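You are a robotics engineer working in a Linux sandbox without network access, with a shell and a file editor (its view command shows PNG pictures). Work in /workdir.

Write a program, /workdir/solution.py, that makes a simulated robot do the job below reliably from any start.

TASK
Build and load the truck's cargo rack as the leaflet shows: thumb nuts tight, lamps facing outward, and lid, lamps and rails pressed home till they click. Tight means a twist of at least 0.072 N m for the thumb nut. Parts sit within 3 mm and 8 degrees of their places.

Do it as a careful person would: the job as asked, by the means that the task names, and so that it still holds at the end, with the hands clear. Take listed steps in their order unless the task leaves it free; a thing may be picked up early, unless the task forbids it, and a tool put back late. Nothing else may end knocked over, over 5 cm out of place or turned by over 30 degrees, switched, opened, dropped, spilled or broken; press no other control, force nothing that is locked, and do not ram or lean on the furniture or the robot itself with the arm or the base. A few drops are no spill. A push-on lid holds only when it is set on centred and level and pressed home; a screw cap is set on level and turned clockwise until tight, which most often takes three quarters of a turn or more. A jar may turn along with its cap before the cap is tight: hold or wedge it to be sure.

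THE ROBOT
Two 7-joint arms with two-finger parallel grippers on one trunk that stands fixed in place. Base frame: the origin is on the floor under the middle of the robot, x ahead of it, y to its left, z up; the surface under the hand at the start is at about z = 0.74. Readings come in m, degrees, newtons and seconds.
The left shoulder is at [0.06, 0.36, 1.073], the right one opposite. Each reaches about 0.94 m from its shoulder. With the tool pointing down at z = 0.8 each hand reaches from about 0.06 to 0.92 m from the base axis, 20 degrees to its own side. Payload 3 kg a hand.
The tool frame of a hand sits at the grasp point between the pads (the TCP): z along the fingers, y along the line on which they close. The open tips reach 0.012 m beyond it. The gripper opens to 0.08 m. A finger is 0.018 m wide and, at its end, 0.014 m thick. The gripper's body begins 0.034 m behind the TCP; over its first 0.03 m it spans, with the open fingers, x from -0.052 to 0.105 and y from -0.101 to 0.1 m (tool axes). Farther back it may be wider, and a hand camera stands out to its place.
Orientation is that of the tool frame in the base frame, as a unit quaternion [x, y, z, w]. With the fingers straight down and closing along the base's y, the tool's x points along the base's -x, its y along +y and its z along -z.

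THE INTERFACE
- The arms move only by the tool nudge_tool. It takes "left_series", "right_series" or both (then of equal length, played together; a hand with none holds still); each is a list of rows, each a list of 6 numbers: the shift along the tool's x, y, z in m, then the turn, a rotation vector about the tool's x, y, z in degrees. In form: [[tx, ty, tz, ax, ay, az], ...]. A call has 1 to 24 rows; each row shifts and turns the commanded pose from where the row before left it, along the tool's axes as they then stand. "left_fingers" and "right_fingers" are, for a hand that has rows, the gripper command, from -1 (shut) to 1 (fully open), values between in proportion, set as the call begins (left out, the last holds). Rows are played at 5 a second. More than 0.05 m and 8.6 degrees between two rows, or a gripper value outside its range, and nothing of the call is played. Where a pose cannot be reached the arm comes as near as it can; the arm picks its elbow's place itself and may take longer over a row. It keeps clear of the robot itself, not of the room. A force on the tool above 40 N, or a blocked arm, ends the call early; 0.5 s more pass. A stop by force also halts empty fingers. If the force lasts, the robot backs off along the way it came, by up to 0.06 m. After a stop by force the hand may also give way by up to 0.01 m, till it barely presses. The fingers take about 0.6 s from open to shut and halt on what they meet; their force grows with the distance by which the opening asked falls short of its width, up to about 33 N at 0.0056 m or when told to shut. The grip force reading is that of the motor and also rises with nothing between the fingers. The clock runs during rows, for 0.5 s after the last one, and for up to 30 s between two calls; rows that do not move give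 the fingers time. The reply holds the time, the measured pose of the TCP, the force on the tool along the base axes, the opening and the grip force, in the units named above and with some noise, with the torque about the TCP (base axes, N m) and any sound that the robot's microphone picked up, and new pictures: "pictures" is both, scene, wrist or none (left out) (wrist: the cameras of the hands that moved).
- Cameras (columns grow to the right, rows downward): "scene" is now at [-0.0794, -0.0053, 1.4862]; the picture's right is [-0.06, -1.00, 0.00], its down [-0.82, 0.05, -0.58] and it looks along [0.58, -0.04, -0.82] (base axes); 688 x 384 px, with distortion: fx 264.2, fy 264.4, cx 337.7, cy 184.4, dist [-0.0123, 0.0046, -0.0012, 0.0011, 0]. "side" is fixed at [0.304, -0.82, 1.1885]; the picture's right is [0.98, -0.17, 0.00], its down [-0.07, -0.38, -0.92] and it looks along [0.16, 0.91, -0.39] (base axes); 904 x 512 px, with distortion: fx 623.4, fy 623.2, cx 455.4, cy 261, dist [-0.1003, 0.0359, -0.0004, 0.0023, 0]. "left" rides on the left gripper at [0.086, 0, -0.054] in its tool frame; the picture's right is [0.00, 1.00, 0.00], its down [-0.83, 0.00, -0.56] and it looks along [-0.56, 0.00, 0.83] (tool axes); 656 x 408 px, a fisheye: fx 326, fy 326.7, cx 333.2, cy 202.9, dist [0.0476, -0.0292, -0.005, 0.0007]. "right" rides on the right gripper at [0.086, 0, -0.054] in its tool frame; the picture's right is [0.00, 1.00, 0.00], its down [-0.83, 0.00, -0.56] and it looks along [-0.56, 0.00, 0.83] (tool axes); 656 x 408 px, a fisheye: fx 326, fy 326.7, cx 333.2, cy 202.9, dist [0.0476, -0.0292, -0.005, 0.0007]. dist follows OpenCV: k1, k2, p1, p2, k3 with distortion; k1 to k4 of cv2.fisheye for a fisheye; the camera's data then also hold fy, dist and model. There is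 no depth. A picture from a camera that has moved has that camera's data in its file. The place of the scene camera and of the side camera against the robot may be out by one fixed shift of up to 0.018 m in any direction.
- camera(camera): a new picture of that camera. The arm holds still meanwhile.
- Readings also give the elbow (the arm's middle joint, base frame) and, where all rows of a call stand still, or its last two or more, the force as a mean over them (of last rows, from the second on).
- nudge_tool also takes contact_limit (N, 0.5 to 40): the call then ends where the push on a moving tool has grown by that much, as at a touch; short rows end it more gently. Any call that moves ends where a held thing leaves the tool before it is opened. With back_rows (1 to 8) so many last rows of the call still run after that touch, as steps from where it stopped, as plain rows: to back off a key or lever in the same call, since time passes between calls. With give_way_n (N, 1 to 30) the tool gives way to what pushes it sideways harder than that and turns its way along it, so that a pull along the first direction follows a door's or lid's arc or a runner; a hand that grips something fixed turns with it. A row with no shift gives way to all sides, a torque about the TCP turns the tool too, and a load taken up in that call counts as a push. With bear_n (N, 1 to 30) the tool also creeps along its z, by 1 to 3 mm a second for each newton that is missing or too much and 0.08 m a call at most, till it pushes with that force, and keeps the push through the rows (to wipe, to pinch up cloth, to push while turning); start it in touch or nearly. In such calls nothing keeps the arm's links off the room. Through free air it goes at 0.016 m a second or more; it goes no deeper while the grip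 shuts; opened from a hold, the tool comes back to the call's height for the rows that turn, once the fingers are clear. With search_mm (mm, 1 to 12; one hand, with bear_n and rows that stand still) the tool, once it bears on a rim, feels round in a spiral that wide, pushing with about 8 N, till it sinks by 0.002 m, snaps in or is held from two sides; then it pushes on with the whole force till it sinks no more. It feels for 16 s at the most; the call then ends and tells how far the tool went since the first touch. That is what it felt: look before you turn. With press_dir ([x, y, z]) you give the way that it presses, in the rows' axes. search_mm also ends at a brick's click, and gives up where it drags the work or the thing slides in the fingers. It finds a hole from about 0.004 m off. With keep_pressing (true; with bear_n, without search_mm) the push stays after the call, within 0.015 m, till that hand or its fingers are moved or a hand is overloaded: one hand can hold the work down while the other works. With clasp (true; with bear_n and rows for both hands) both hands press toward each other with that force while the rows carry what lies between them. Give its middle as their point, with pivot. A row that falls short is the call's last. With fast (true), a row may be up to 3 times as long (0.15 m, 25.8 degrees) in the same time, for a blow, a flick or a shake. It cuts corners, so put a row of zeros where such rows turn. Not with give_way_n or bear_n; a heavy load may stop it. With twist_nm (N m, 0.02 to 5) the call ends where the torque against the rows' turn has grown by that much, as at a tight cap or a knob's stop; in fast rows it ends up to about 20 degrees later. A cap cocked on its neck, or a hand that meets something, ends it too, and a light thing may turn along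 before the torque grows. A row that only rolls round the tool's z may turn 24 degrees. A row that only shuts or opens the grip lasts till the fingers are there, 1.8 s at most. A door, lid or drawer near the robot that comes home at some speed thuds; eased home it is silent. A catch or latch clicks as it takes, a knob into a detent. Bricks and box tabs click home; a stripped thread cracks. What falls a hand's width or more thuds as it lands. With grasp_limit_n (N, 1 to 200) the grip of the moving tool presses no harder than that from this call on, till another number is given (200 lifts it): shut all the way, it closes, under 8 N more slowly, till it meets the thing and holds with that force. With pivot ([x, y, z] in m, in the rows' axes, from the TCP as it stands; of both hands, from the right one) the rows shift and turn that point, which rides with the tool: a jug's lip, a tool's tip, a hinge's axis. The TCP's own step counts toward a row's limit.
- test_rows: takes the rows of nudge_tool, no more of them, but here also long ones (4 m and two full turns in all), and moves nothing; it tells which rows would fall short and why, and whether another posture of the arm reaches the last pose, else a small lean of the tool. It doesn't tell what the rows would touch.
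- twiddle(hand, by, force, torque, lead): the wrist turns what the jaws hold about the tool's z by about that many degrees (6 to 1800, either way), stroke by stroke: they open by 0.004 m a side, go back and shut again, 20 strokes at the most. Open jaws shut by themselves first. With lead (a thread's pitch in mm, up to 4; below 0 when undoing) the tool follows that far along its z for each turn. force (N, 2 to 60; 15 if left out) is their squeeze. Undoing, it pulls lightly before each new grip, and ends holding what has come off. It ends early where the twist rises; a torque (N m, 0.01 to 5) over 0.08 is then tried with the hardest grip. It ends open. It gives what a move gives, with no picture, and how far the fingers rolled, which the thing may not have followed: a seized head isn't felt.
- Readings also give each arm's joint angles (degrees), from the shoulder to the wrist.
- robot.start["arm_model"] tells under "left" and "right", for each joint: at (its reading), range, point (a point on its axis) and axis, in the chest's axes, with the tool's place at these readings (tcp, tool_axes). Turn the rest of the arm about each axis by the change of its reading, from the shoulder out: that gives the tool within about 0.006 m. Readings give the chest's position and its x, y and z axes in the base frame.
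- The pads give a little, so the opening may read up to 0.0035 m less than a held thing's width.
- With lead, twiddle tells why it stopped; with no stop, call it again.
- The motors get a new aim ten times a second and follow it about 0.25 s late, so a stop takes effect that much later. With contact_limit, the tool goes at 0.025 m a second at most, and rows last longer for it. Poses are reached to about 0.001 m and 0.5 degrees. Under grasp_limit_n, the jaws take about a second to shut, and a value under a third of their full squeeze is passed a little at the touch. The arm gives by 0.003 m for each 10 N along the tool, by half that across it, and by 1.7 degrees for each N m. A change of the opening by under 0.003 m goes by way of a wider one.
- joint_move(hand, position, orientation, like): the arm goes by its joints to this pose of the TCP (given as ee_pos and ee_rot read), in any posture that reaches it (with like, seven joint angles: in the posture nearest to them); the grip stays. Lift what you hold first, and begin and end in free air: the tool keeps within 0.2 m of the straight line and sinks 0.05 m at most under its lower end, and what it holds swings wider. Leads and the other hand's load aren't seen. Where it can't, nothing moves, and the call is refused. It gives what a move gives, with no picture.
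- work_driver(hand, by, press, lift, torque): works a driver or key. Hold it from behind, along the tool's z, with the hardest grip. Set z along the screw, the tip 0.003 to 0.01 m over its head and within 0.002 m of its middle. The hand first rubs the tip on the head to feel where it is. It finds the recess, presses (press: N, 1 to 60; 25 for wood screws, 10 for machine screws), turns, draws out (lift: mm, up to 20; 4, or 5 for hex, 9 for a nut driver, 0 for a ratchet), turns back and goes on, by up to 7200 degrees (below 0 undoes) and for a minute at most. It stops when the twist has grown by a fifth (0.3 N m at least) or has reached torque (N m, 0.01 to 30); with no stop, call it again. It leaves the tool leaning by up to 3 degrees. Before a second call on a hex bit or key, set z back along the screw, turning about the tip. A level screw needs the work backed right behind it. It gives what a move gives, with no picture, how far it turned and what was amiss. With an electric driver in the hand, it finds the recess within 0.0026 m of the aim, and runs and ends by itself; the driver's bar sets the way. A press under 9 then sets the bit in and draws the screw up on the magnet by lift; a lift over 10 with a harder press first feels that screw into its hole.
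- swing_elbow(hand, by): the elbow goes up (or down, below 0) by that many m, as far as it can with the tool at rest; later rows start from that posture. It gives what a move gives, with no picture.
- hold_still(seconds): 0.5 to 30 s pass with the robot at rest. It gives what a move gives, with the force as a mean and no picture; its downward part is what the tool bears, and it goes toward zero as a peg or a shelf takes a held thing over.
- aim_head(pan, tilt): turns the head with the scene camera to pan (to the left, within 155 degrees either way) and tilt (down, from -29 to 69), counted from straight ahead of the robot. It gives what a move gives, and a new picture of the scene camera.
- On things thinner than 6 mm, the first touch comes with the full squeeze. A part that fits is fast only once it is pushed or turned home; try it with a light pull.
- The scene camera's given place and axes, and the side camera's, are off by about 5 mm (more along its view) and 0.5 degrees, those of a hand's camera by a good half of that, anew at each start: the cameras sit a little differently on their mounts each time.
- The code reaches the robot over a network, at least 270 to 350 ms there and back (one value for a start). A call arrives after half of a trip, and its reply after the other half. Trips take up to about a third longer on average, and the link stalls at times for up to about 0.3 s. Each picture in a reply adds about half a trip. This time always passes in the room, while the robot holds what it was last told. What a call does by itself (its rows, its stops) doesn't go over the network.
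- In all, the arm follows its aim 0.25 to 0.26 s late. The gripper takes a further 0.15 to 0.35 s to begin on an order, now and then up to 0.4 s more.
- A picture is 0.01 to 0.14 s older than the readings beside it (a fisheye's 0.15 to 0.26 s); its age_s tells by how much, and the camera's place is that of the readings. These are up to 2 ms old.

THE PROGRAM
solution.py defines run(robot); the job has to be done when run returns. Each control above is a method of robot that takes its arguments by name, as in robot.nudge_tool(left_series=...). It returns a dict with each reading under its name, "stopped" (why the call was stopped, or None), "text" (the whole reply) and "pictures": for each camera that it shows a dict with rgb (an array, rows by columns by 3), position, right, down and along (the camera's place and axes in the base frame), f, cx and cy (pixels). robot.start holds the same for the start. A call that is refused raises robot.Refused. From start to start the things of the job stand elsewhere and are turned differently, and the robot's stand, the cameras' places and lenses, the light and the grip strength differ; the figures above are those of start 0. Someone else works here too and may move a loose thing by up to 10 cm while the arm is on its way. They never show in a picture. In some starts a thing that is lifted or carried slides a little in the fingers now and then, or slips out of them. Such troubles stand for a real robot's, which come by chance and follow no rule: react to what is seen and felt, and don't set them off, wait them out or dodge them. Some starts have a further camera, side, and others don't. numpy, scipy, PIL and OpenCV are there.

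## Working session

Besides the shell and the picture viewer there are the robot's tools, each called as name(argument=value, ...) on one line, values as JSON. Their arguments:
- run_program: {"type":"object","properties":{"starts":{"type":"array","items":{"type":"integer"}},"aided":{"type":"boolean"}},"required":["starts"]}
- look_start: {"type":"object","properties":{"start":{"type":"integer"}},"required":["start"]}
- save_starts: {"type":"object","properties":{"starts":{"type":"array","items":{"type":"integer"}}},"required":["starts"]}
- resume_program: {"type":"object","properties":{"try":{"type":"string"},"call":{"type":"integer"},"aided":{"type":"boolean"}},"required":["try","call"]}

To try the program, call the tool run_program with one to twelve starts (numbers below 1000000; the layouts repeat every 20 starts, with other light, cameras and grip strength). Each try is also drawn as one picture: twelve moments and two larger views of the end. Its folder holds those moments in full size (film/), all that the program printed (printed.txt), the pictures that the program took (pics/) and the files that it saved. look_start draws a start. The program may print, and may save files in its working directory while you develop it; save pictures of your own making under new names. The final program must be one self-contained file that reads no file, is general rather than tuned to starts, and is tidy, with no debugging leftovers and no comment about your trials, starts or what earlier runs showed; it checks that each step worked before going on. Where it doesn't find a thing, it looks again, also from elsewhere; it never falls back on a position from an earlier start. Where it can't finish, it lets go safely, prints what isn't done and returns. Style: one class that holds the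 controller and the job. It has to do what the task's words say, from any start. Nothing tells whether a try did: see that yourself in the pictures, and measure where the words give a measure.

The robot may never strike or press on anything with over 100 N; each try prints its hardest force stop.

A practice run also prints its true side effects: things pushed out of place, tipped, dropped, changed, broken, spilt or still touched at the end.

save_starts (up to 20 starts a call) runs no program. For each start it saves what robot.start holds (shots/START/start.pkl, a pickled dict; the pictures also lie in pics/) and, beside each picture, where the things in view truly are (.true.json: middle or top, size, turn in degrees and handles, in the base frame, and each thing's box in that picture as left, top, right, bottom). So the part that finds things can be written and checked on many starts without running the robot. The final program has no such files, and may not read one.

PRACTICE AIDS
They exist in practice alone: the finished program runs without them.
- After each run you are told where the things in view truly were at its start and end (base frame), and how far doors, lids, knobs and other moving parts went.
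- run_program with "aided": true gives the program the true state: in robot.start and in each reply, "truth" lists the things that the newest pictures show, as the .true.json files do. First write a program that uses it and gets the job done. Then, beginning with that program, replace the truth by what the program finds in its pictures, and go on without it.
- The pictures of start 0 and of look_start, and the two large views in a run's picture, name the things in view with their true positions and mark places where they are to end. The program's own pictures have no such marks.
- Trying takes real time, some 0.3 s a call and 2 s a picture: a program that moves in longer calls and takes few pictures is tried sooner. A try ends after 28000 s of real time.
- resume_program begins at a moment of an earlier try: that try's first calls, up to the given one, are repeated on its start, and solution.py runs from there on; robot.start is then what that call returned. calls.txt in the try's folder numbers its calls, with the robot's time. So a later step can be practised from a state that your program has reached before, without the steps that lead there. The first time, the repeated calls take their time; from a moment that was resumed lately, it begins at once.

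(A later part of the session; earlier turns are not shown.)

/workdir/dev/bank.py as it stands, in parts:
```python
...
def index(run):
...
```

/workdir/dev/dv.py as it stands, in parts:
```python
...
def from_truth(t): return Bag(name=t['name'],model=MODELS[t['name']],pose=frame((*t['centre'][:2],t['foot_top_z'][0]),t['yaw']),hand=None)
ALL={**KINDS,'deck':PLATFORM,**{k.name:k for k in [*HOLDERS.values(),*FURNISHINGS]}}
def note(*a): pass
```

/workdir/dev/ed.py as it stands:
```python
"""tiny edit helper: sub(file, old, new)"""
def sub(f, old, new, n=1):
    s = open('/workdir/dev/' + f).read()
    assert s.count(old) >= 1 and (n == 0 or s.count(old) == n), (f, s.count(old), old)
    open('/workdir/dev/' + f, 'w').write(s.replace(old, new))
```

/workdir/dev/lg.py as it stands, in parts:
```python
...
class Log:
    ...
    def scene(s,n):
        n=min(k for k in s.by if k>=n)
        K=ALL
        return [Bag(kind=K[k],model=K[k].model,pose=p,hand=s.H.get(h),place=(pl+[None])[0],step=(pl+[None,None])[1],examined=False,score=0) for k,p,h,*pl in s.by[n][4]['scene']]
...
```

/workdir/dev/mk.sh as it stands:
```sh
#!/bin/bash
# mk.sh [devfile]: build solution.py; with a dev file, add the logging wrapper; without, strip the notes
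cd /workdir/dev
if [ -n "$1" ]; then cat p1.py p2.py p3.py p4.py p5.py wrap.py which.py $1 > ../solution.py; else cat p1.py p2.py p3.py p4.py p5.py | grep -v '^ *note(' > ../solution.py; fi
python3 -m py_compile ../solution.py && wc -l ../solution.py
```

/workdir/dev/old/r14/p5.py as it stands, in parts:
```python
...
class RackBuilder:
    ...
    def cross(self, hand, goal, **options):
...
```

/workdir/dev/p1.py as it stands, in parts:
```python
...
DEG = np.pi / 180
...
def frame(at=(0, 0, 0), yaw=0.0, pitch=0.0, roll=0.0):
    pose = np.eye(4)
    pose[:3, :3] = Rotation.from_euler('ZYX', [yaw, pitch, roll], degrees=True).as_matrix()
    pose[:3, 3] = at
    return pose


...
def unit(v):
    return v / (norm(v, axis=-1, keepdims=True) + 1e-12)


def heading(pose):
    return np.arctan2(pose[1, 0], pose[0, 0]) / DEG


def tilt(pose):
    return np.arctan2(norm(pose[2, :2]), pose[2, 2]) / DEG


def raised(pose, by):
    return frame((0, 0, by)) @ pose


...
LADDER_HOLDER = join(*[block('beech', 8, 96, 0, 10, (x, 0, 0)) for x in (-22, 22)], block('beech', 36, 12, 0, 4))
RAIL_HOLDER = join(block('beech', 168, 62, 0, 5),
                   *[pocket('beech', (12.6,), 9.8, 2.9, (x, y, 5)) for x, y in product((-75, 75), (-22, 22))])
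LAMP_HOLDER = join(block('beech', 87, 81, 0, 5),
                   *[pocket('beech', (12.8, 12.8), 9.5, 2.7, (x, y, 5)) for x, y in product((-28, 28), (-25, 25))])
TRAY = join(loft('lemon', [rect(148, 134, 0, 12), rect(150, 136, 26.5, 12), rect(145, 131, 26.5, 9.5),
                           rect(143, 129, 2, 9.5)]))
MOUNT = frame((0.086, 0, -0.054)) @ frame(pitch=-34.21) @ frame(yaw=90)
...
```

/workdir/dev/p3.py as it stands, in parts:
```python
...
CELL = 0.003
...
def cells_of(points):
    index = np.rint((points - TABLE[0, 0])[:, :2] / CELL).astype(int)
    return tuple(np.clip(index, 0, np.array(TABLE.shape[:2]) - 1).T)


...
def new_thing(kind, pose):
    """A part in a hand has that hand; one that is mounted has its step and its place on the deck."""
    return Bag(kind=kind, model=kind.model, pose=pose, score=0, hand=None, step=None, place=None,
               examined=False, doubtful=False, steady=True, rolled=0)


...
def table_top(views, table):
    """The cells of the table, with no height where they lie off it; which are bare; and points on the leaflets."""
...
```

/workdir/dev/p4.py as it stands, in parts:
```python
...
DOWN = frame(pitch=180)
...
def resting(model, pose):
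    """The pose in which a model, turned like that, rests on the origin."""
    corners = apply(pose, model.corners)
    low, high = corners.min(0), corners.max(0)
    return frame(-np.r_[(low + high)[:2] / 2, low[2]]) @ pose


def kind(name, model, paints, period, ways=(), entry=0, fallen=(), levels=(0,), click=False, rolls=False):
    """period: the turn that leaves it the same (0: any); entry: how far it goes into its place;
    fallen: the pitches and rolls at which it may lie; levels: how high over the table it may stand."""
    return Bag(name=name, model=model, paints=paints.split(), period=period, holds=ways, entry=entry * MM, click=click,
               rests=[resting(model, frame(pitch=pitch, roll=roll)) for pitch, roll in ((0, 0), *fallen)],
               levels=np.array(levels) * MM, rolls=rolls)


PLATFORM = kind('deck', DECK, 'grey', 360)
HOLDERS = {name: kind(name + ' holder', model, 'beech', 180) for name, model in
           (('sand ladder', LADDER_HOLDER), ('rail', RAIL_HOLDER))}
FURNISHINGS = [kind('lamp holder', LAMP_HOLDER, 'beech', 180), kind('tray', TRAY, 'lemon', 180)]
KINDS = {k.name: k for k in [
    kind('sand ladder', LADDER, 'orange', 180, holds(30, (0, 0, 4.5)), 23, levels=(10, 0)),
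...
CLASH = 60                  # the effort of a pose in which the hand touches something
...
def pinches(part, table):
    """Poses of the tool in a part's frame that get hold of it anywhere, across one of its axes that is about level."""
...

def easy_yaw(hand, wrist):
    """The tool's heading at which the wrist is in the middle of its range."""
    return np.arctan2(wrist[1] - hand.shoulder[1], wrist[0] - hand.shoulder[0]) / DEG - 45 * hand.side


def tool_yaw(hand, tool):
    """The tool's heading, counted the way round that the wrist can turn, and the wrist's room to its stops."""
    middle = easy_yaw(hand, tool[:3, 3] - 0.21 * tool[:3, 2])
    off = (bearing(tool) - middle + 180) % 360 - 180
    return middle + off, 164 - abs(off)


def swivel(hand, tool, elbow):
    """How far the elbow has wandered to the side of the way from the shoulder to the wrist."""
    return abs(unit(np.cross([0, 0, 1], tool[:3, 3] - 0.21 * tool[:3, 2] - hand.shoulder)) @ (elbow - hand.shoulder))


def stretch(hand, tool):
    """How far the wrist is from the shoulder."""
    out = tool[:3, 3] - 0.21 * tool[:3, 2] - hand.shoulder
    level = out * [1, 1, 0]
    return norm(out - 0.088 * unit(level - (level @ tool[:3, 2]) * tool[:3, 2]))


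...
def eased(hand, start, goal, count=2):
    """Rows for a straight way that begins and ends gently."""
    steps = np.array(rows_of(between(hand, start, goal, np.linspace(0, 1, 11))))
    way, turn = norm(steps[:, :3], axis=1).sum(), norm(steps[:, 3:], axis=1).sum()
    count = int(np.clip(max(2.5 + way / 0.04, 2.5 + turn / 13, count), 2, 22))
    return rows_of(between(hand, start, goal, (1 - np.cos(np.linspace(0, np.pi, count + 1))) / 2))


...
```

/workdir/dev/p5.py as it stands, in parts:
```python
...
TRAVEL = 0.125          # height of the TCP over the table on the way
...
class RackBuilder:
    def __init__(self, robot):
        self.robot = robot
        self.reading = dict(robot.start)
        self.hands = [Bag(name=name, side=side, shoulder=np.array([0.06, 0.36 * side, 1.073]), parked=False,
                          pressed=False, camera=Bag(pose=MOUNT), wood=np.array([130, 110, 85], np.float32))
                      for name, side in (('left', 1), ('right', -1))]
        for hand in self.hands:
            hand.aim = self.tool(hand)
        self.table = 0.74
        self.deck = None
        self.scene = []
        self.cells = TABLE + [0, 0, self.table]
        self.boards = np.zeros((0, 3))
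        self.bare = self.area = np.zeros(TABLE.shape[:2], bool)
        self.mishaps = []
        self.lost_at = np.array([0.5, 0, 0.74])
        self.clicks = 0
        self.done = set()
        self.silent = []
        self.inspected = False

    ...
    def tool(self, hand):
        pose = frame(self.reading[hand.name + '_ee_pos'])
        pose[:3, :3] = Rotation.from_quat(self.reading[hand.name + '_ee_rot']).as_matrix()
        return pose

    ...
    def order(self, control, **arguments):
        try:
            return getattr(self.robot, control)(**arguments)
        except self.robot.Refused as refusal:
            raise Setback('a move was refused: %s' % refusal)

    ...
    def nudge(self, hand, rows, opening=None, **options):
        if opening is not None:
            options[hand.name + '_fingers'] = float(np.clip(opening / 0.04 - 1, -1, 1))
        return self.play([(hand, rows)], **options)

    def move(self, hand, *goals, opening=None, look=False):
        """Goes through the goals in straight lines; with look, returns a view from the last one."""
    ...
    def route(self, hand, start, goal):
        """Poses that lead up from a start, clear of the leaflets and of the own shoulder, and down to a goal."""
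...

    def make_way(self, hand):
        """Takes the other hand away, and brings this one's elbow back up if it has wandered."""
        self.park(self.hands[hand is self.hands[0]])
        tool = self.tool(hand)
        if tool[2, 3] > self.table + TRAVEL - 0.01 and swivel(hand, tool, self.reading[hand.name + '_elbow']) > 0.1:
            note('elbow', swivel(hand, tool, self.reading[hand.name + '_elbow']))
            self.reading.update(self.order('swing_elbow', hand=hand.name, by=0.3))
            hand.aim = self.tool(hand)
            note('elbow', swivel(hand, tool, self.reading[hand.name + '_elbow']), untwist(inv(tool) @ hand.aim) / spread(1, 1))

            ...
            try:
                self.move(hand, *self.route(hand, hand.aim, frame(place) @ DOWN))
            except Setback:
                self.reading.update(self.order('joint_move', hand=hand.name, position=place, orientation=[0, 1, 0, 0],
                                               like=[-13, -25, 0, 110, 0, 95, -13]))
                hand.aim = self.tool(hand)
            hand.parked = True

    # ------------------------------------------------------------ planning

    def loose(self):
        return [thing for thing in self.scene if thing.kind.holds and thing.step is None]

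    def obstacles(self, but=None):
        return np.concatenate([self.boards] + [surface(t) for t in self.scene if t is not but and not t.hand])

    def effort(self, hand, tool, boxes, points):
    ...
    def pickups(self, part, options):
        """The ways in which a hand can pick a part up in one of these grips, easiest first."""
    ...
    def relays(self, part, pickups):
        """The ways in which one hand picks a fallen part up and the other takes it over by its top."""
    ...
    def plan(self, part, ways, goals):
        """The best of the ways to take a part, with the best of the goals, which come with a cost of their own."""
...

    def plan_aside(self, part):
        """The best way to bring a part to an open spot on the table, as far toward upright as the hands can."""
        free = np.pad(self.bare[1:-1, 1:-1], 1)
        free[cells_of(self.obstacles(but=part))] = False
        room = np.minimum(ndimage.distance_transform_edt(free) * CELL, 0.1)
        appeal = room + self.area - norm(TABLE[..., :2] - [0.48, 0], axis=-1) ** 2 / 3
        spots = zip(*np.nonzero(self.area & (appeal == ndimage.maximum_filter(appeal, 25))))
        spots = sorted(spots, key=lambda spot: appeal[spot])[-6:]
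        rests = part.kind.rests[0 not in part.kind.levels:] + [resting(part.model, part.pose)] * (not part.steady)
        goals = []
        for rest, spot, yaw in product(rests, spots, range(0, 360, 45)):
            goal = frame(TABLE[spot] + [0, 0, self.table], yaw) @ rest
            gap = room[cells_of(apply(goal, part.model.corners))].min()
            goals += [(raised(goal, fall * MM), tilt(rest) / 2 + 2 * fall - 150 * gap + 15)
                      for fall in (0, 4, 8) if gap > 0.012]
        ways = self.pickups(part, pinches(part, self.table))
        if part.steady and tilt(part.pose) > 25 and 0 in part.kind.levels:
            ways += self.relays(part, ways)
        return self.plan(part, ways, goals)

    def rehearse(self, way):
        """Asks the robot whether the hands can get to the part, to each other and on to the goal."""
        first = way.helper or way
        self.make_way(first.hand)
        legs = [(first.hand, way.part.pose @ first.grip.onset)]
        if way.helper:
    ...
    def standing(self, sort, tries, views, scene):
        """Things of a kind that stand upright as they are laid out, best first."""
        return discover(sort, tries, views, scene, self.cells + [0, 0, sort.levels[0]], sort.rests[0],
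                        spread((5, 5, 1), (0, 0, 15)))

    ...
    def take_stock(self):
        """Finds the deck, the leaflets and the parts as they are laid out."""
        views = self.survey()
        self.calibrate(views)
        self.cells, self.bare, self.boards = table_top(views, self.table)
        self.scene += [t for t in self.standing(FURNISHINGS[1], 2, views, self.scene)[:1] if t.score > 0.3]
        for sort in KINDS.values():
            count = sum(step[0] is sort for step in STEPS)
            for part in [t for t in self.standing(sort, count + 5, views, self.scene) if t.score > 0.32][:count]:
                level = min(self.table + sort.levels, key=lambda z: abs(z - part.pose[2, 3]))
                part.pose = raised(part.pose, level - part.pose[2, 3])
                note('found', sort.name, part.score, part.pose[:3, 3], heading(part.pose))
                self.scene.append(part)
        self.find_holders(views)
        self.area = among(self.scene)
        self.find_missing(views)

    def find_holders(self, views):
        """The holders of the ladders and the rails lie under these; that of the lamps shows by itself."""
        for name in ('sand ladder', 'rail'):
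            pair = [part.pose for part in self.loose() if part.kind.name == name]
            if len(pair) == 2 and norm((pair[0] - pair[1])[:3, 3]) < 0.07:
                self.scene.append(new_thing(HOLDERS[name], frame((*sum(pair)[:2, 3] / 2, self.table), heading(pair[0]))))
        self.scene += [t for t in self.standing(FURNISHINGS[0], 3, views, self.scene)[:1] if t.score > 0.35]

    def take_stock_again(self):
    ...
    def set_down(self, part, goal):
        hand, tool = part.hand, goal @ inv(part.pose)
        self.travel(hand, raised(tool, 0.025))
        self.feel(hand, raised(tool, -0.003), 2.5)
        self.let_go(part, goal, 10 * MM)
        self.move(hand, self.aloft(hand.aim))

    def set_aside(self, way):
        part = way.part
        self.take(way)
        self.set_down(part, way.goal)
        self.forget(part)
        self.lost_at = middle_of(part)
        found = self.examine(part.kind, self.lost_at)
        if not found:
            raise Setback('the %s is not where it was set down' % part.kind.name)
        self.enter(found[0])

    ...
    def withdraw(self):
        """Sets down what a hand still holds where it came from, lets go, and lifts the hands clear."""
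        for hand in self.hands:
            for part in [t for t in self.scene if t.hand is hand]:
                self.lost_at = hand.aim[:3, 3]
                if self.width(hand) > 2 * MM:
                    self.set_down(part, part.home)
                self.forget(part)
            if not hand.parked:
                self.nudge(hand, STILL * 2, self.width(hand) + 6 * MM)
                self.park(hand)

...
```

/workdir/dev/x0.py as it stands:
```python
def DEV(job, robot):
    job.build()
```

```bash
cd /workdir/dev; python3 - <<'E'
from ed import sub
sub('p4.py', """HOLDERS = {name: kind(name + ' holder', model, 'beech', 180) for name, model in
           (('sand ladder', LADDER_HOLDER), ('rail', RAIL_HOLDER))}
FURNISHINGS = [kind('lamp holder', LAMP_HOLDER, 'beech', 180), kind('tray', TRAY, 'lemon', 180)]
""", """FIXTURES = {name: kind(name, model, paint, 180) for name, model, paint in (
    ('sand ladder holder', LADDER_HOLDER, 'beech'), ('rail holder', RAIL_HOLDER, 'beech'),
    ('lamp holder', LAMP_HOLDER, 'beech'), ('tray', TRAY, 'lemon'))}
""")
sub('p5.py', """        self.cells, self.bare, self.boards = table_top(views, self.table)
        self.scene += [t for t in self.standing(FURNISHINGS[1], 2, views, self.scene)[:1] if t.score > 0.3]
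""", """        self.scene += [t for t in self.standing(FIXTURES['tray'], 2, views, self.scene)[:1] if t.score > 0.3]
        self.cells, self.bare, self.boards = table_top(views, self.table)
""")
sub('p5.py', """                self.scene.append(new_thing(HOLDERS[name], frame((*sum(pair)[:2, 3] / 2, self.table), heading(pair[0]))))
        self.scene += [t for t in self.standing(FURNISHINGS[0], 3, views, self.scene)[:1] if t.score > 0.35]
""", """                pose = frame((*sum(pair)[:2, 3] / 2, self.table), heading(pair[0]))
                self.scene.append(new_thing(FIXTURES[name + ' holder'], pose))
        self.scene += [t for t in self.standing(FIXTURES['lamp holder'], 3, views, self.scene)[:1] if t.score > 0.35]
""")
sub('dv.py', "**{k.name:k for k in [*HOLDERS.values(),*FURNISHINGS]}}", "**FIXTURES}")
old = open('p5.py').read()
a = old.index("    def make_way(self, hand):"); b = old.index("    # ------------------------------------------------------------ planning")
new = '''    def swivel(self, hand):
        """How far the elbow has wandered to the side of the way from the shoulder to the wrist."""
        sideways = unit(np.cross([0, 0, 1], wrist(self.tool(hand)) - hand.shoulder))
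        return abs(sideways @ (self.reading[hand.name + '_elbow'] - hand.shoulder))

    def make_way(self, hand):
        """Takes the other hand away, and brings this one's elbow back up if it has wandered."""
        self.park(self.hands[hand is self.hands[0]])
        if hand.aim[2, 3] > self.table + TRAVEL - 0.01:
            if 0.1 < self.swivel(hand) < 0.26:
                note('elbow', self.swivel(hand))
                self.reading.update(self.order('swing_elbow', hand=hand.name, by=0.3))
                hand.aim = self.tool(hand)
            if self.swivel(hand) > 0.13:
                self.unwind(hand)

    def unwind(self, hand):
        """Lifts a hand and takes it to its parking place by its joints, which gives the arm its usual posture."""
        note('unwind', self.swivel(hand))
        self.nudge(hand, eased(hand, hand.aim, raised(hand.aim, max(0, self.table + 2 * TRAVEL - hand.aim[2, 3]))))
        self.reading.update(self.order('joint_move', hand=hand.name, position=hand.parking, orientation=[0, 1, 0, 0],
                                       like=[-13, -25, 0, 110, 0, 95, -13]))
        hand.aim = self.tool(hand)

    def park(self, hand):
        """Takes a hand high up, where the other can pass under it."""
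        if not hand.parked:
            try:
                self.move(hand, *self.route(hand, hand.aim, frame(hand.parking) @ DOWN))
            except Setback:
                self.unwind(hand)
            hand.parked = True

'''
open('p5.py', 'w').write(old[:a] + new + old[b:])
sub('p5.py', """        self.hands = [Bag(name=name, side=side, shoulder=np.array([0.06, 0.36 * side, 1.073]), parked=False,
                          pressed=False, camera=Bag(pose=MOUNT), wood=np.array([130, 110, 85], np.float32))
""", """        self.hands = [Bag(name=name, side=side, shoulder=np.array([0.06, 0.36 * side, 1.073]),
                          parking=[0.46, 0.45 * side, 1.3], parked=False, pressed=False,
                          camera=Bag(pose=MOUNT), wood=np.array([130, 110, 85], np.float32))
""")
sub('p4.py', '''def swivel(hand, tool, elbow):
    """How far the elbow has wandered to the side of the way from the shoulder to the wrist."""
    return abs(unit(np.cross([0, 0, 1], tool[:3, 3] - 0.21 * tool[:3, 2] - hand.shoulder)) @ (elbow - hand.shoulder))


''', '')
sub('p4.py', '''def easy_yaw(hand, wrist):
    """The tool's heading at which the wrist is in the middle of its range."""
    return np.arctan2(wrist[1] - hand.shoulder[1], wrist[0] - hand.shoulder[0]) / DEG - 45 * hand.side
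''', '''def wrist(tool):
    return tool[:3, 3] - 0.21 * tool[:3, 2]


def easy_yaw(hand, point):
    """The tool's heading at which a wrist at that point is in the middle of its range."""
    return np.arctan2(point[1] - hand.shoulder[1], point[0] - hand.shoulder[0]) / DEG - 45 * hand.side
''')
sub('p4.py', "middle = easy_yaw(hand, tool[:3, 3] - 0.21 * tool[:3, 2])", "middle = easy_yaw(hand, wrist(tool))")
sub('p4.py', "out = tool[:3, 3] - 0.21 * tool[:3, 2] - hand.shoulder", "out = wrist(tool) - hand.shoulder")

# open spots / put back
sub('p5.py', '''    def plan_aside(self, part):
        """The best way to bring a part to an open spot on the table, as far toward upright as the hands can."""
        free = np.pad(self.bare[1:-1, 1:-1], 1)
        free[cells_of(self.obstacles(but=part))] = False
        room = np.minimum(ndimage.distance_transform_edt(free) * CELL, 0.1)
        appeal =''', '''    def room_for(self, part):
        """How much bare table there is round each cell, but for a part."""
        free = np.pad(self.bare[1:-1, 1:-1], 1)
        free[cells_of(self.obstacles(but=part))] = False
        return np.minimum(ndimage.distance_transform_edt(free) * CELL, 0.1)

    def open_spots(self, part, rests):
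        """Goals on the table for a part, with costs that prefer it upright and with room all round."""
        room = self.room_for(part)
        appeal =''')
sub('p5.py', '''        rests = part.kind.rests[0 not in part.kind.levels:] + [resting(part.model, part.pose)] * (not part.steady)
        goals = []
''', '''        goals = []
''')
sub('p5.py', '''                      for fall in (0, 4, 8) if gap > 0.012]
        ways = self.pickups(part, pinches(part, self.table))
        if part.steady and tilt(part.pose) > 25 and 0 in part.kind.levels:
            ways += self.relays(part, ways)
        return self.plan(part, ways, goals)
''', '''                      for fall in (0, 4, 8) if gap > 0.012]
        return goals

    def plan_aside(self, part):
        """The best way to bring a part to an open spot on the table, as far toward upright as the hands can."""
        rests = part.kind.rests[0 not in part.kind.levels:] + [resting(part.model, part.pose)] * (not part.steady)
        ways = self.pickups(part, pinches(part, self.table))
        if part.steady and tilt(part.pose) > 25 and 0 in part.kind.levels:
            ways += self.relays(part, ways)
        return self.plan(part, ways, self.open_spots(part, rests))
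''')
sub('p5.py', '''    def set_aside(self, way):
''', '''    def put_back(self, part):
        """Sets a held part down where it came from, or on an open spot if the hand can't do that."""
        way = Bag(part=part, hand=part.hand, grip=Bag(pose=inv(part.pose), width=part.width), effort=0)
        goals = [(part.home, -CLASH / 3)] + self.open_spots(part, [resting(part.model, part.home)])
        self.set_down(part, getattr(self.plan(part, [way], goals), 'goal', part.home))

    def set_aside(self, way):
''')
sub('p5.py', """                    self.set_down(part, part.home)
""", """                    self.put_back(part)
""")
sub('p5.py', '''"""Sets down what a hand still holds where it came from, lets go, and lifts the hands clear."""''', '''"""Sets down what a hand still holds, lets go, and lifts the hands clear."""''')
E
grep -n "wrist" p4.py | head -20; ./mk.sh x0.py
```

```text
232:def wrist(tool):
237:    """The tool's heading at which a wrist at that point is in the middle of its range."""
242:    """The tool's heading, counted the way round that the wrist can turn, and the wrist's room to its stops."""
243:    middle = easy_yaw(hand, wrist(tool))
249:    """How far the wrist is from the shoulder."""
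250:    out = wrist(tool) - hand.shoulder
262:    """Poses along a straight way, with the wrist turning the way round that it can."""
1814 ../solution.py
```

run_program(starts=[81,82,83,84,85,86,87,88,89,90])

```text
start 81: the program ran to its end; ended at 1049 s after 356 calls; force stops 0; side effects: none; picture: runs/021_start81/film.png
truly, at the start (base frame, m): cargo rack deck middle [0.453, -0.006, 0.762], turned -92.0 degrees; sand ladder middle [0.287, 0.235, 0.752], turned -97.0 degrees; sand ladder middle [0.348, 0.227, 0.752], turned -97.0 degrees; red jerry can middle [0.533, 0.178, 0.764], turned -171.0 degrees; green jerry can middle [0.611, 0.148, 0.764], turned 92.0 degrees; blue jerry can middle [0.326, 0.108, 0.764], turned 13.0 degrees; model cool box middle [0.328, -0.199, 0.755], turned -85.0 degrees; model gas bottle middle [0.399, -0.228, 0.763], turned -64.0 degrees; model fire extinguisher middle [0.581, -0.179, 0.763], turned 28.0 degrees; model tool chest middle [0.315, -0.117, 0.751], turned -133.0 degrees; thumb nut middle [0.338, -0.059, 0.748], turned -143.0 degrees; thumb nut middle [0.539, 0.274, 0.748], turned 6.0 degrees; cool box lid middle [0.454, -0.284, 0.747], turned -94.0 degrees; model spot lamp middle [0.408, -0.167, 0.757], turned 15.0 degrees; model spot lamp middle [0.551, -0.299, 0.757], turned 140.0 degrees; model spot lamp middle [0.595, -0.121, 0.757], turned 42.0 degrees
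truly, at the end (base frame, m): cargo rack deck middle [0.451, -0.006, 0.762], turned -92.0 degrees; sand ladder middle [0.485, 0.007, 0.769], turned -92.0 degrees; sand ladder middle [0.485, 0.007, 0.764], turned -93.0 degrees; red jerry can middle [0.417, 0.092, 0.778], turned -93.0 degrees; green jerry can middle [0.455, 0.09, 0.778], turned -92.0 degrees; blue jerry can middle [0.493, 0.089, 0.778], turned -92.0 degrees; model cool box middle [0.421, 0.027, 0.769], turned -92.0 degrees; model gas bottle middle [0.417, -0.035, 0.777], turned -36.0 degrees; model fire extinguisher middle [0.415, -0.076, 0.777], turned -95.0 degrees; model tool chest middle [0.476, -0.076, 0.765], turned -92.0 degrees; thumb nut middle [0.486, 0.043, 0.78], turned 143.0 degrees; thumb nut middle [0.483, -0.029, 0.78], turned -63.0 degrees; cool box lid middle [0.421, 0.027, 0.786], turned -93.0 degrees; model spot lamp middle [0.497, -0.117, 0.771], turned -93.0 degrees; model spot lamp middle [0.429, -0.114, 0.771], turned -92.0 degrees; model spot lamp middle [0.396, -0.113, 0.771], turned -92.0 degrees
Setback: the tool chest has moved.
The rack is built and loaded.

start 82: the program ran to its end; ended at 1470 s after 415 calls; force stops 0; side effects: none; picture: runs/021_start82/film.png
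truly, at the start (base frame, m): cargo rack deck middle [0.599, 0.032, 0.762], turned -89.0 degrees; sand ladder middle [0.575, 0.236, 0.752], turned -85.0 degrees; sand ladder middle [0.636, 0.242, 0.752], turned -85.0 degrees; red jerry can middle [0.464, 0.089, 0.764], turned 81.0 degrees; green jerry can middle [0.542, 0.325, 0.764], turned 7.0 degrees; blue jerry can middle [0.481, 0.019, 0.764], turned 139.0 degrees; model cool box middle [0.497, -0.187, 0.755], turned -100.0 degrees; model gas bottle middle [0.497, -0.292, 0.763], turned -9.0 degrees; model fire extinguisher middle [0.738, -0.193, 0.763], turned -167.0 degrees; model tool chest middle [0.787, -0.256, 0.751], turned -11.0 degrees; thumb nut middle [0.509, 0.203, 0.748], turned 42.0 degrees; thumb nut middle [0.733, 0.258, 0.748], turned 77.0 degrees; cool box lid middle [0.47, -0.058, 0.747], turned -145.0 degrees; model spot lamp middle [0.43, 0.012, 0.757], turned -157.0 degrees; model spot lamp middle [0.753, -0.102, 0.757], turned -77.0 degrees; model spot lamp middle [0.736, -0.29, 0.757], turned 117.0 degrees
truly, at the end (base frame, m): cargo rack deck middle [0.598, 0.033, 0.762], turned -88.0 degrees; sand ladder middle [0.631, 0.048, 0.764], turned -88.0 degrees; sand ladder middle [0.631, 0.048, 0.769], turned -88.0 degrees; red jerry can middle [0.556, 0.128, 0.778], turned -87.0 degrees; green jerry can middle [0.594, 0.129, 0.778], turned -88.0 degrees; blue jerry can middle [0.632, 0.131, 0.778], turned -88.0 degrees; model cool box middle [0.565, 0.063, 0.769], turned -88.0 degrees; model gas bottle middle [0.497, -0.292, 0.763], turned -9.0 degrees; model fire extinguisher middle [0.738, -0.193, 0.763], turned -167.0 degrees; model tool chest middle [0.476, -0.163, 0.762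], turned 46.0 degrees; thumb nut middle [0.629, 0.084, 0.78], turned 63.0 degrees; thumb nut middle [0.632, 0.012, 0.78], turned 3.0 degrees; cool box lid middle [0.565, 0.063, 0.786], turned -88.0 degrees; model spot lamp middle [0.43, 0.012, 0.757], turned -157.0 degrees; model spot lamp middle [0.753, -0.102, 0.757], turned -77.0 degrees; model spot lamp middle [0.736, -0.29, 0.757], turned 117.0 degrees
Setback: the thumb nut has moved.
Setback: stopped in row 19 (right hand): the held thing left the tool; the commanded pose is now the measured one.
Setback: the tool chest has moved.
Setback: no tool chest is in sight.
Setback: the tool chest is not where it was.
Setback: the tool chest is not where it was.
Setback: the tool chest is not where it was.
Not done: tool chest, extinguisher, gas bottle, lamp, lamp, lamp, lamp, rail, rail.

start 83: the program ran to its end; ended at 927 s after 327 calls; force stops 0; side effects: none; picture: runs/021_start83/film.png
truly, at the start (base frame, m): cargo rack deck middle [0.451, 0.093, 0.762], turned -90.0 degrees; sand ladder middle [0.371, 0.387, 0.752], turned -95.0 degrees; sand ladder middle [0.433, 0.382, 0.752], turned -95.0 degrees; red jerry can middle [0.595, 0.252, 0.764], turned -177.0 degrees; green jerry can middle [0.562, 0.373, 0.764], turned 6.0 degrees; blue jerry can middle [0.485, 0.32, 0.764], turned -73.0 degrees; model cool box middle [0.335, 0.168, 0.755], turned -98.0 degrees; model gas bottle middle [0.324, -0.201, 0.763], turned 108.0 degrees; model fire extinguisher middle [0.323, 0.252, 0.763], turned 164.0 degrees; model tool chest middle [0.464, -0.188, 0.751], turned 2.0 degrees; thumb nut middle [0.536, 0.265, 0.748], turned 111.0 degrees; thumb nut middle [0.272, 0.223, 0.748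], turned 23.0 degrees; cool box lid middle [0.307, 0.062, 0.747], turned 9.0 degrees; model spot lamp middle [0.329, -0.064, 0.757], turned -67.0 degrees; model spot lamp middle [0.575, -0.176, 0.757], turned 2.0 degrees; model spot lamp middle [0.399, -0.148, 0.757], turned -93.0 degrees
truly, at the end (base frame, m): cargo rack deck middle [0.448, 0.092, 0.762], turned -91.0 degrees; sand ladder middle [0.482, 0.106, 0.769], turned -91.0 degrees; sand ladder middle [0.481, 0.106, 0.764], turned -91.0 degrees; red jerry can middle [0.411, 0.188, 0.778], turned -91.0 degrees; green jerry can middle [0.449, 0.189, 0.778], turned -90.0 degrees; blue jerry can middle [0.487, 0.188, 0.778], turned -91.0 degrees; model cool box middle [0.417, 0.125, 0.769], turned -91.0 degrees; model gas bottle middle [0.415, 0.064, 0.777], turned 113.0 degrees; model fire extinguisher middle [0.415, 0.02, 0.777], turned -90.0 degrees; model tool chest middle [0.476, 0.022, 0.765], turned 89.0 degrees; thumb nut middle [0.482, 0.142, 0.78], turned 86.0 degrees; thumb nut middle [0.481, 0.07, 0.78], turned 34.0 degrees; cool box lid middle [0.417, 0.125, 0.786], turned 89.0 degrees; model spot lamp middle [0.43, -0.017, 0.771], turned -92.0 degrees; model spot lamp middle [0.464, -0.017, 0.771], turned -92.0 degrees; model spot lamp middle [0.396, -0.016, 0.771], turned -91.0 degrees
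The rack is built and loaded.

start 84: the program ran to its end; ended at 929 s after 334 calls; force stops 0; side effects: none; picture: runs/021_start84/film.png
truly, at the start (base frame, m): cargo rack deck middle [0.424, 0.027, 0.762], turned -88.0 degrees; sand ladder middle [0.364, 0.232, 0.752], turned -90.0 degrees; sand ladder middle [0.426, 0.232, 0.752], turned -90.0 degrees; red jerry can middle [0.376, 0.349, 0.764], turned 80.0 degrees; green jerry can middle [0.567, 0.252, 0.764], turned -161.0 degrees; blue jerry can middle [0.284, 0.008, 0.764], turned 71.0 degrees; model cool box middle [0.282, -0.188, 0.755], turned 10.0 degrees; model gas bottle middle [0.513, -0.284, 0.763], turned -110.0 degrees; model fire extinguisher middle [0.275, -0.121, 0.763], turned 161.0 degrees; model tool chest middle [0.437, -0.3, 0.751], turned 72.0 degrees; thumb nut middle [0.28, 0.165, 0.748], turned -3.0 degrees; thumb nut middle [0.491, 0.242, 0.748], turned 19.0 degrees; cool box lid middle [0.624, -0.111, 0.747], turned 21.0 degrees; model spot lamp middle [0.428, -0.193, 0.757], turned -141.0 degrees; model spot lamp middle [0.379, -0.233, 0.757], turned -157.0 degrees; model spot lamp middle [0.381, -0.157, 0.757], turned -19.0 degrees
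truly, at the end (base frame, m): cargo rack deck middle [0.422, 0.024, 0.762], turned -88.0 degrees; sand ladder middle [0.454, 0.039, 0.769], turned -87.0 degrees; sand ladder middle [0.453, 0.039, 0.764], turned -87.0 degrees; red jerry can middle [0.38, 0.117, 0.778], turned -88.0 degrees; green jerry can middle [0.418, 0.119, 0.778], turned -87.0 degrees; blue jerry can middle [0.456, 0.12, 0.778], turned -88.0 degrees; model cool box middle [0.389, 0.054, 0.769], turned 92.0 degrees; model gas bottle middle [0.389, -0.008, 0.777], turned -78.0 degrees; model fire extinguisher middle [0.391, -0.049, 0.777], turned -87.0 degrees; model tool chest middle [0.453, -0.045, 0.765], turned 92.0 degrees; thumb nut middle [0.455, 0.003, 0.78], turned -43.0 degrees; thumb nut middle [0.452, 0.075, 0.78], turned -59.0 degrees; cool box lid middle [0.389, 0.054, 0.786], turned 92.0 degrees; model spot lamp middle [0.409, -0.087, 0.771], turned -87.0 degrees; model spot lamp middle [0.375, -0.088, 0.771], turned -87.0 degrees; model spot lamp middle [0.443, -0.085, 0.771], turned -88.0 degrees
The rack is built and loaded.

start 85: the program ran to its end; ended at 1086 s after 371 calls; force stops 0; side effects: none; picture: runs/021_start85/film.png
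truly, at the start (base frame, m): cargo rack deck middle [0.451, 0.043, 0.762], turned -93.0 degrees; sand ladder middle [0.315, 0.269, 0.752], turned -94.0 degrees; sand ladder middle [0.377, 0.264, 0.752], turned -94.0 degrees; red jerry can middle [0.373, 0.406, 0.764], turned 82.0 degrees; green jerry can middle [0.449, 0.357, 0.764], turned 32.0 degrees; blue jerry can middle [0.524, 0.198, 0.764], turned 165.0 degrees; model cool box middle [0.327, -0.18, 0.755], turned 142.0 degrees; model gas bottle middle [0.608, -0.15, 0.763], turned 158.0 degrees; model fire extinguisher middle [0.334, -0.092, 0.763], turned -33.0 degrees; model tool chest middle [0.55, -0.221, 0.751], turned 20.0 degrees; thumb nut middle [0.581, 0.39, 0.748], turned -118.0 degrees; thumb nut middle [0.453, 0.226, 0.748], turned -103.0 degrees; cool box lid middle [0.354, -0.272, 0.747], turned 167.0 degrees; model spot lamp middle [0.261, -0.17, 0.757], turned -45.0 degrees; model spot lamp middle [0.413, -0.123, 0.757], turned 18.0 degrees; model spot lamp middle [0.281, -0.026, 0.757], turned 138.0 degrees
truly, at the end (base frame, m): cargo rack deck middle [0.449, 0.045, 0.762], turned -93.0 degrees; sand ladder middle [0.483, 0.057, 0.769], turned -93.0 degrees; sand ladder middle [0.483, 0.057, 0.764], turned -93.0 degrees; red jerry can middle [0.417, 0.142, 0.778], turned -93.0 degrees; green jerry can middle [0.454, 0.14, 0.778], turned -93.0 degrees; blue jerry can middle [0.492, 0.139, 0.778], turned -93.0 degrees; model cool box middle [0.419, 0.078, 0.769], turned 87.0 degrees; model gas bottle middle [0.415, 0.016, 0.777], turned -153.0 degrees; model fire extinguisher middle [0.412, -0.026, 0.777], turned -95.0 degrees; model tool chest middle [0.474, -0.027, 0.765], turned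 -94.0 degrees; thumb nut middle [0.481, 0.021, 0.78], turned 180.0 degrees; thumb nut middle [0.485, 0.093, 0.78], turned -121.0 degrees; cool box lid middle [0.419, 0.078, 0.786], turned -93.0 degrees; model spot lamp middle [0.393, -0.062, 0.771], turned -92.0 degrees; model spot lamp middle [0.494, -0.067, 0.771], turned -94.0 degrees; model spot lamp middle [0.46, -0.066, 0.771], turned -93.0 degrees
Setback: stopped in row 16 (left hand): the held thing left the tool; the commanded pose is now the measured one.
The rack is built and loaded.

start 86: the program ran to its end; ended at 976 s after 350 calls; force stops 0; side effects: none; picture: runs/021_start86/film.png
truly, at the start (base frame, m): cargo rack deck middle [0.537, -0.045, 0.762], turned -90.0 degrees; sand ladder middle [0.377, 0.166, 0.752], turned -93.0 degrees; sand ladder middle [0.439, 0.163, 0.752], turned -93.0 degrees; red jerry can middle [0.649, 0.198, 0.764], turned 115.0 degrees; green jerry can middle [0.597, 0.189, 0.764], turned 80.0 degrees; blue jerry can middle [0.724, 0.153, 0.764], turned 71.0 degrees; model cool box middle [0.386, -0.026, 0.755], turned 80.0 degrees; model gas bottle middle [0.495, -0.266, 0.763], turned -83.0 degrees; model fire extinguisher middle [0.406, -0.212, 0.763], turned 22.0 degrees; model tool chest middle [0.559, -0.214, 0.751], turned -60.0 degrees; thumb nut middle [0.569, 0.124, 0.748], turned 28.0 degrees; thumb nut middle [0.423, 0.073, 0.748], turned -162.0 degrees; cool box lid middle [0.468, -0.202, 0.747], turned 179.0 degrees; model spot lamp middle [0.402, -0.33, 0.757], turned 31.0 degrees; model spot lamp middle [0.593, -0.263, 0.757], turned 31.0 degrees; model spot lamp middle [0.429, -0.156, 0.757], turned 94.0 degrees
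truly, at the end (base frame, m): cargo rack deck middle [0.534, -0.044, 0.762], turned -91.0 degrees; sand ladder middle [0.567, -0.03, 0.764], turned -91.0 degrees; sand ladder middle [0.567, -0.03, 0.769], turned -91.0 degrees; red jerry can middle [0.497, 0.053, 0.778], turned -91.0 degrees; green jerry can middle [0.535, 0.051, 0.778], turned -91.0 degrees; blue jerry can middle [0.573, 0.051, 0.778], turned -91.0 degrees; model cool box middle [0.503, -0.011, 0.769], turned 89.0 degrees; model gas bottle middle [0.5, -0.074, 0.777], turned -51.0 degrees; model fire extinguisher middle [0.499, -0.116, 0.777], turned -92.0 degrees; model tool chest middle [0.561, -0.115, 0.765], turned -91.0 degrees; thumb nut middle [0.566, -0.067, 0.78], turned 12.0 degrees; thumb nut middle [0.568, 0.005, 0.78], turned 146.0 degrees; cool box lid middle [0.503, -0.011, 0.786], turned 89.0 degrees; model spot lamp middle [0.481, -0.153, 0.771], turned -91.0 degrees; model spot lamp middle [0.515, -0.154, 0.771], turned -91.0 degrees; model spot lamp middle [0.549, -0.154, 0.771], turned -91.0 degrees
The rack is built and loaded.

start 87: the program ran to its end; ended at 962 s after 340 calls; force stops 0; side effects: none; picture: runs/021_start87/film.png
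truly, at the start (base frame, m): cargo rack deck middle [0.588, 0.047, 0.762], turned -89.0 degrees; sand ladder middle [0.482, 0.29, 0.752], turned -100.0 degrees; sand ladder middle [0.543, 0.279, 0.752], turned -100.0 degrees; red jerry can middle [0.721, 0.224, 0.764], turned -56.0 degrees; green jerry can middle [0.551, 0.381, 0.764], turned 24.0 degrees; blue jerry can middle [0.793, 0.371, 0.764], turned -7.0 degrees; model cool box middle [0.45, 0.11, 0.755], turned -37.0 degrees; model gas bottle middle [0.699, -0.233, 0.763], turned 75.0 degrees; model fire extinguisher middle [0.472, -0.078, 0.763], turned 52.0 degrees; model tool chest middle [0.753, -0.107, 0.751], turned 73.0 degrees; thumb nut middle [0.635, 0.258, 0.748], turned 44.0 degrees; thumb nut middle [0.478, 0.2, 0.748], turned -158.0 degrees; cool box lid middle [0.51, -0.142, 0.747], turned -89.0 degrees; model spot lamp middle [0.416, -0.06, 0.757], turned -137.0 degrees; model spot lamp middle [0.621, -0.279, 0.757], turned 148.0 degrees; model spot lamp middle [0.743, -0.159, 0.757], turned 118.0 degrees
truly, at the end (base frame, m): cargo rack deck middle [0.586, 0.049, 0.762], turned -89.0 degrees; sand ladder middle [0.619, 0.064, 0.769], turned -89.0 degrees; sand ladder middle [0.619, 0.064, 0.764], turned -89.0 degrees; red jerry can middle [0.546, 0.144, 0.778], turned -89.0 degrees; green jerry can middle [0.584, 0.145, 0.778], turned -89.0 degrees; blue jerry can middle [0.622, 0.146, 0.778], turned -89.0 degrees; model cool box middle [0.554, 0.081, 0.769], turned -89.0 degrees; model gas bottle middle [0.553, 0.018, 0.777], turned 115.0 degrees; model fire extinguisher middle [0.554, -0.024, 0.777], turned -90.0 degrees; model tool chest middle [0.616, -0.021, 0.765], turned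 91.0 degrees; thumb nut middle [0.618, 0.099, 0.78], turned 16.0 degrees; thumb nut middle [0.619, 0.027, 0.78], turned 146.0 degrees; cool box lid middle [0.554, 0.081, 0.786], turned -89.0 degrees; model spot lamp middle [0.537, -0.061, 0.771], turned -88.0 degrees; model spot lamp middle [0.639, -0.06, 0.771], turned -88.0 degrees; model spot lamp middle [0.605, -0.06, 0.771], turned -89.0 degrees
Setback: the thumb nut has moved.
The rack is built and loaded.

start 88: the program ran to its end; ended at 955 s after 348 calls; force stops 0; side effects: none; picture: runs/021_start88/film.png
truly, at the start (base frame, m): cargo rack deck middle [0.469, 0.127, 0.762], turned -78.0 degrees; sand ladder middle [0.356, 0.344, 0.752], turned -95.0 degrees; sand ladder middle [0.417, 0.338, 0.752], turned -95.0 degrees; red jerry can middle [0.5, 0.347, 0.764], turned -98.0 degrees; green jerry can middle [0.33, 0.131, 0.764], turned -128.0 degrees; blue jerry can middle [0.549, 0.412, 0.764], turned 167.0 degrees; model cool box middle [0.38, -0.125, 0.755], turned -105.0 degrees; model gas bottle middle [0.45, -0.142, 0.763], turned 39.0 degrees; model fire extinguisher middle [0.661, -0.159, 0.763], turned -35.0 degrees; model tool chest middle [0.506, -0.203, 0.751], turned -70.0 degrees; thumb nut middle [0.5, 0.301, 0.748], turned -90.0 degrees; thumb nut middle [0.641, 0.312, 0.748], turned -114.0 degrees; cool box lid middle [0.669, -0.052, 0.747], turned -86.0 degrees; model spot lamp middle [0.433, -0.038, 0.757], turned -98.0 degrees; model spot lamp middle [0.59, -0.178, 0.757], turned -73.0 degrees; model spot lamp middle [0.334, 0.046, 0.757], turned -105.0 degrees
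truly, at the end (base frame, m): cargo rack deck middle [0.469, 0.128, 0.762], turned -78.0 degrees; sand ladder middle [0.498, 0.148, 0.769], turned -77.0 degrees; sand ladder middle [0.498, 0.148, 0.764], turned -77.0 degrees; red jerry can middle [0.412, 0.214, 0.778], turned -78.0 degrees; green jerry can middle [0.449, 0.222, 0.778], turned -78.0 degrees; blue jerry can middle [0.486, 0.23, 0.778], turned -78.0 degrees; model cool box middle [0.432, 0.153, 0.769], turned -78.0 degrees; model gas bottle middle [0.443, 0.091, 0.777], turned 57.0 degrees; model fire extinguisher middle [0.452, 0.05, 0.777], turned -79.0 degrees; model tool chest middle [0.511, 0.065, 0.765], turned -79.0 degrees; thumb nut middle [0.506, 0.113, 0.78], turned -88.0 degrees; thumb nut middle [0.491, 0.183, 0.78], turned -162.0 degrees; cool box lid middle [0.432, 0.153, 0.786], turned -78.0 degrees; model spot lamp middle [0.542, 0.031, 0.771], turned -79.0 degrees; model spot lamp middle [0.509, 0.024, 0.771], turned -78.0 degrees; model spot lamp middle [0.442, 0.01, 0.771], turned -77.0 degrees
The rack is built and loaded.

start 89: the program ran to its end; ended at 941 s after 336 calls; force stops 0; side effects: none; picture: runs/021_start89/film.png
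truly, at the start (base frame, m): cargo rack deck middle [0.49, -0.089, 0.762], turned -90.0 degrees; sand ladder middle [0.411, 0.107, 0.752], turned -90.0 degrees; sand ladder middle [0.473, 0.107, 0.752], turned -90.0 degrees; red jerry can middle [0.415, -0.247, 0.764], turned -66.0 degrees; green jerry can middle [0.598, 0.084, 0.764], turned 10.0 degrees; blue jerry can middle [0.66, 0.113, 0.764], turned 12.0 degrees; model cool box middle [0.472, -0.364, 0.755], turned -12.0 degrees; model gas bottle middle [0.332, -0.183, 0.763], turned 100.0 degrees; model fire extinguisher middle [0.346, -0.23, 0.763], turned -54.0 degrees; model tool chest middle [0.554, -0.372, 0.751], turned 34.0 degrees; thumb nut middle [0.568, 0.225, 0.748], turned -140.0 degrees; thumb nut middle [0.521, 0.106, 0.748], turned -8.0 degrees; cool box lid middle [0.663, -0.282, 0.747], turned 79.0 degrees; model spot lamp middle [0.367, 0.049, 0.757], turned 85.0 degrees; model spot lamp middle [0.321, -0.008, 0.757], turned 6.0 degrees; model spot lamp middle [0.333, -0.333, 0.757], turned -38.0 degrees
truly, at the end (base frame, m): cargo rack deck middle [0.488, -0.088, 0.762], turned -89.0 degrees; sand ladder middle [0.521, -0.074, 0.764], turned -90.0 degrees; sand ladder middle [0.522, -0.075, 0.769], turned -90.0 degrees; red jerry can middle [0.449, 0.007, 0.778], turned -90.0 degrees; green jerry can middle [0.488, 0.008, 0.778], turned -89.0 degrees; blue jerry can middle [0.525, 0.008, 0.778], turned -90.0 degrees; model cool box middle [0.457, -0.057, 0.769], turned 91.0 degrees; model gas bottle middle [0.456, -0.119, 0.777], turned 119.0 degrees; model fire extinguisher middle [0.456, -0.161, 0.777], turned -90.0 degrees; model tool chest middle [0.517, -0.158, 0.765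], turned -90.0 degrees; thumb nut middle [0.521, -0.038, 0.78], turned 174.0 degrees; thumb nut middle [0.522, -0.11, 0.78], turned -119.0 degrees; cool box lid middle [0.457, -0.057, 0.786], turned 90.0 degrees; model spot lamp middle [0.506, -0.198, 0.771], turned -90.0 degrees; model spot lamp middle [0.54, -0.197, 0.771], turned -90.0 degrees; model spot lamp middle [0.438, -0.198, 0.771], turned -90.0 degrees
The rack is built and loaded.

start 90: the program ran to its end; ended at 944 s after 334 calls; force stops 0; side effects: none; picture: runs/021_start90/film.png
truly, at the start (base frame, m): cargo rack deck middle [0.433, 0.16, 0.762], turned -87.0 degrees; sand ladder middle [0.288, 0.358, 0.752], turned -85.0 degrees; sand ladder middle [0.35, 0.363, 0.752], turned -85.0 degrees; red jerry can middle [0.407, 0.463, 0.764], turned 11.0 degrees; green jerry can middle [0.295, 0.072, 0.764], turned 110.0 degrees; blue jerry can middle [0.69, 0.448, 0.764], turned 170.0 degrees; model cool box middle [0.369, -0.046, 0.755], turned -150.0 degrees; model gas bottle middle [0.577, 0.037, 0.763], turned -23.0 degrees; model fire extinguisher middle [0.417, -0.104, 0.763], turned 111.0 degrees; model tool chest middle [0.528, -0.12, 0.751], turned 82.0 degrees; thumb nut middle [0.463, 0.326, 0.748], turned 147.0 degrees; thumb nut middle [0.289, 0.219, 0.748], turned -76.0 degrees; cool box lid middle [0.311, -0.15, 0.747], turned 44.0 degrees; model spot lamp middle [0.644, 0.052, 0.757], turned -72.0 degrees; model spot lamp middle [0.281, -0.077, 0.757], turned -143.0 degrees; model spot lamp middle [0.404, -0.15, 0.757], turned 100.0 degrees
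truly, at the end (base frame, m): cargo rack deck middle [0.431, 0.159, 0.762], turned -91.0 degrees; sand ladder middle [0.464, 0.173, 0.764], turned -90.0 degrees; sand ladder middle [0.464, 0.173, 0.769], turned -90.0 degrees; red jerry can middle [0.393, 0.255, 0.778], turned -90.0 degrees; green jerry can middle [0.431, 0.256, 0.778], turned -91.0 degrees; blue jerry can middle [0.469, 0.255, 0.778], turned -91.0 degrees; model cool box middle [0.4, 0.192, 0.769], turned -90.0 degrees; model gas bottle middle [0.397, 0.13, 0.777], turned -30.0 degrees; model fire extinguisher middle [0.397, 0.088, 0.777], turned -92.0 degrees; model tool chest middle [0.458, 0.09, 0.765], turned 90.0 degrees; thumb nut middle [0.464, 0.209, 0.78], turned 106.0 degrees; thumb nut middle [0.464, 0.137, 0.78], turned -123.0 degrees; cool box lid middle [0.4, 0.192, 0.786], turned 89.0 degrees; model spot lamp middle [0.481, 0.049, 0.771], turned -90.0 degrees; model spot lamp middle [0.413, 0.05, 0.771], turned -91.0 degrees; model spot lamp middle [0.379, 0.05, 0.771], turned -90.0 degrees
The rack is built and loaded.
```

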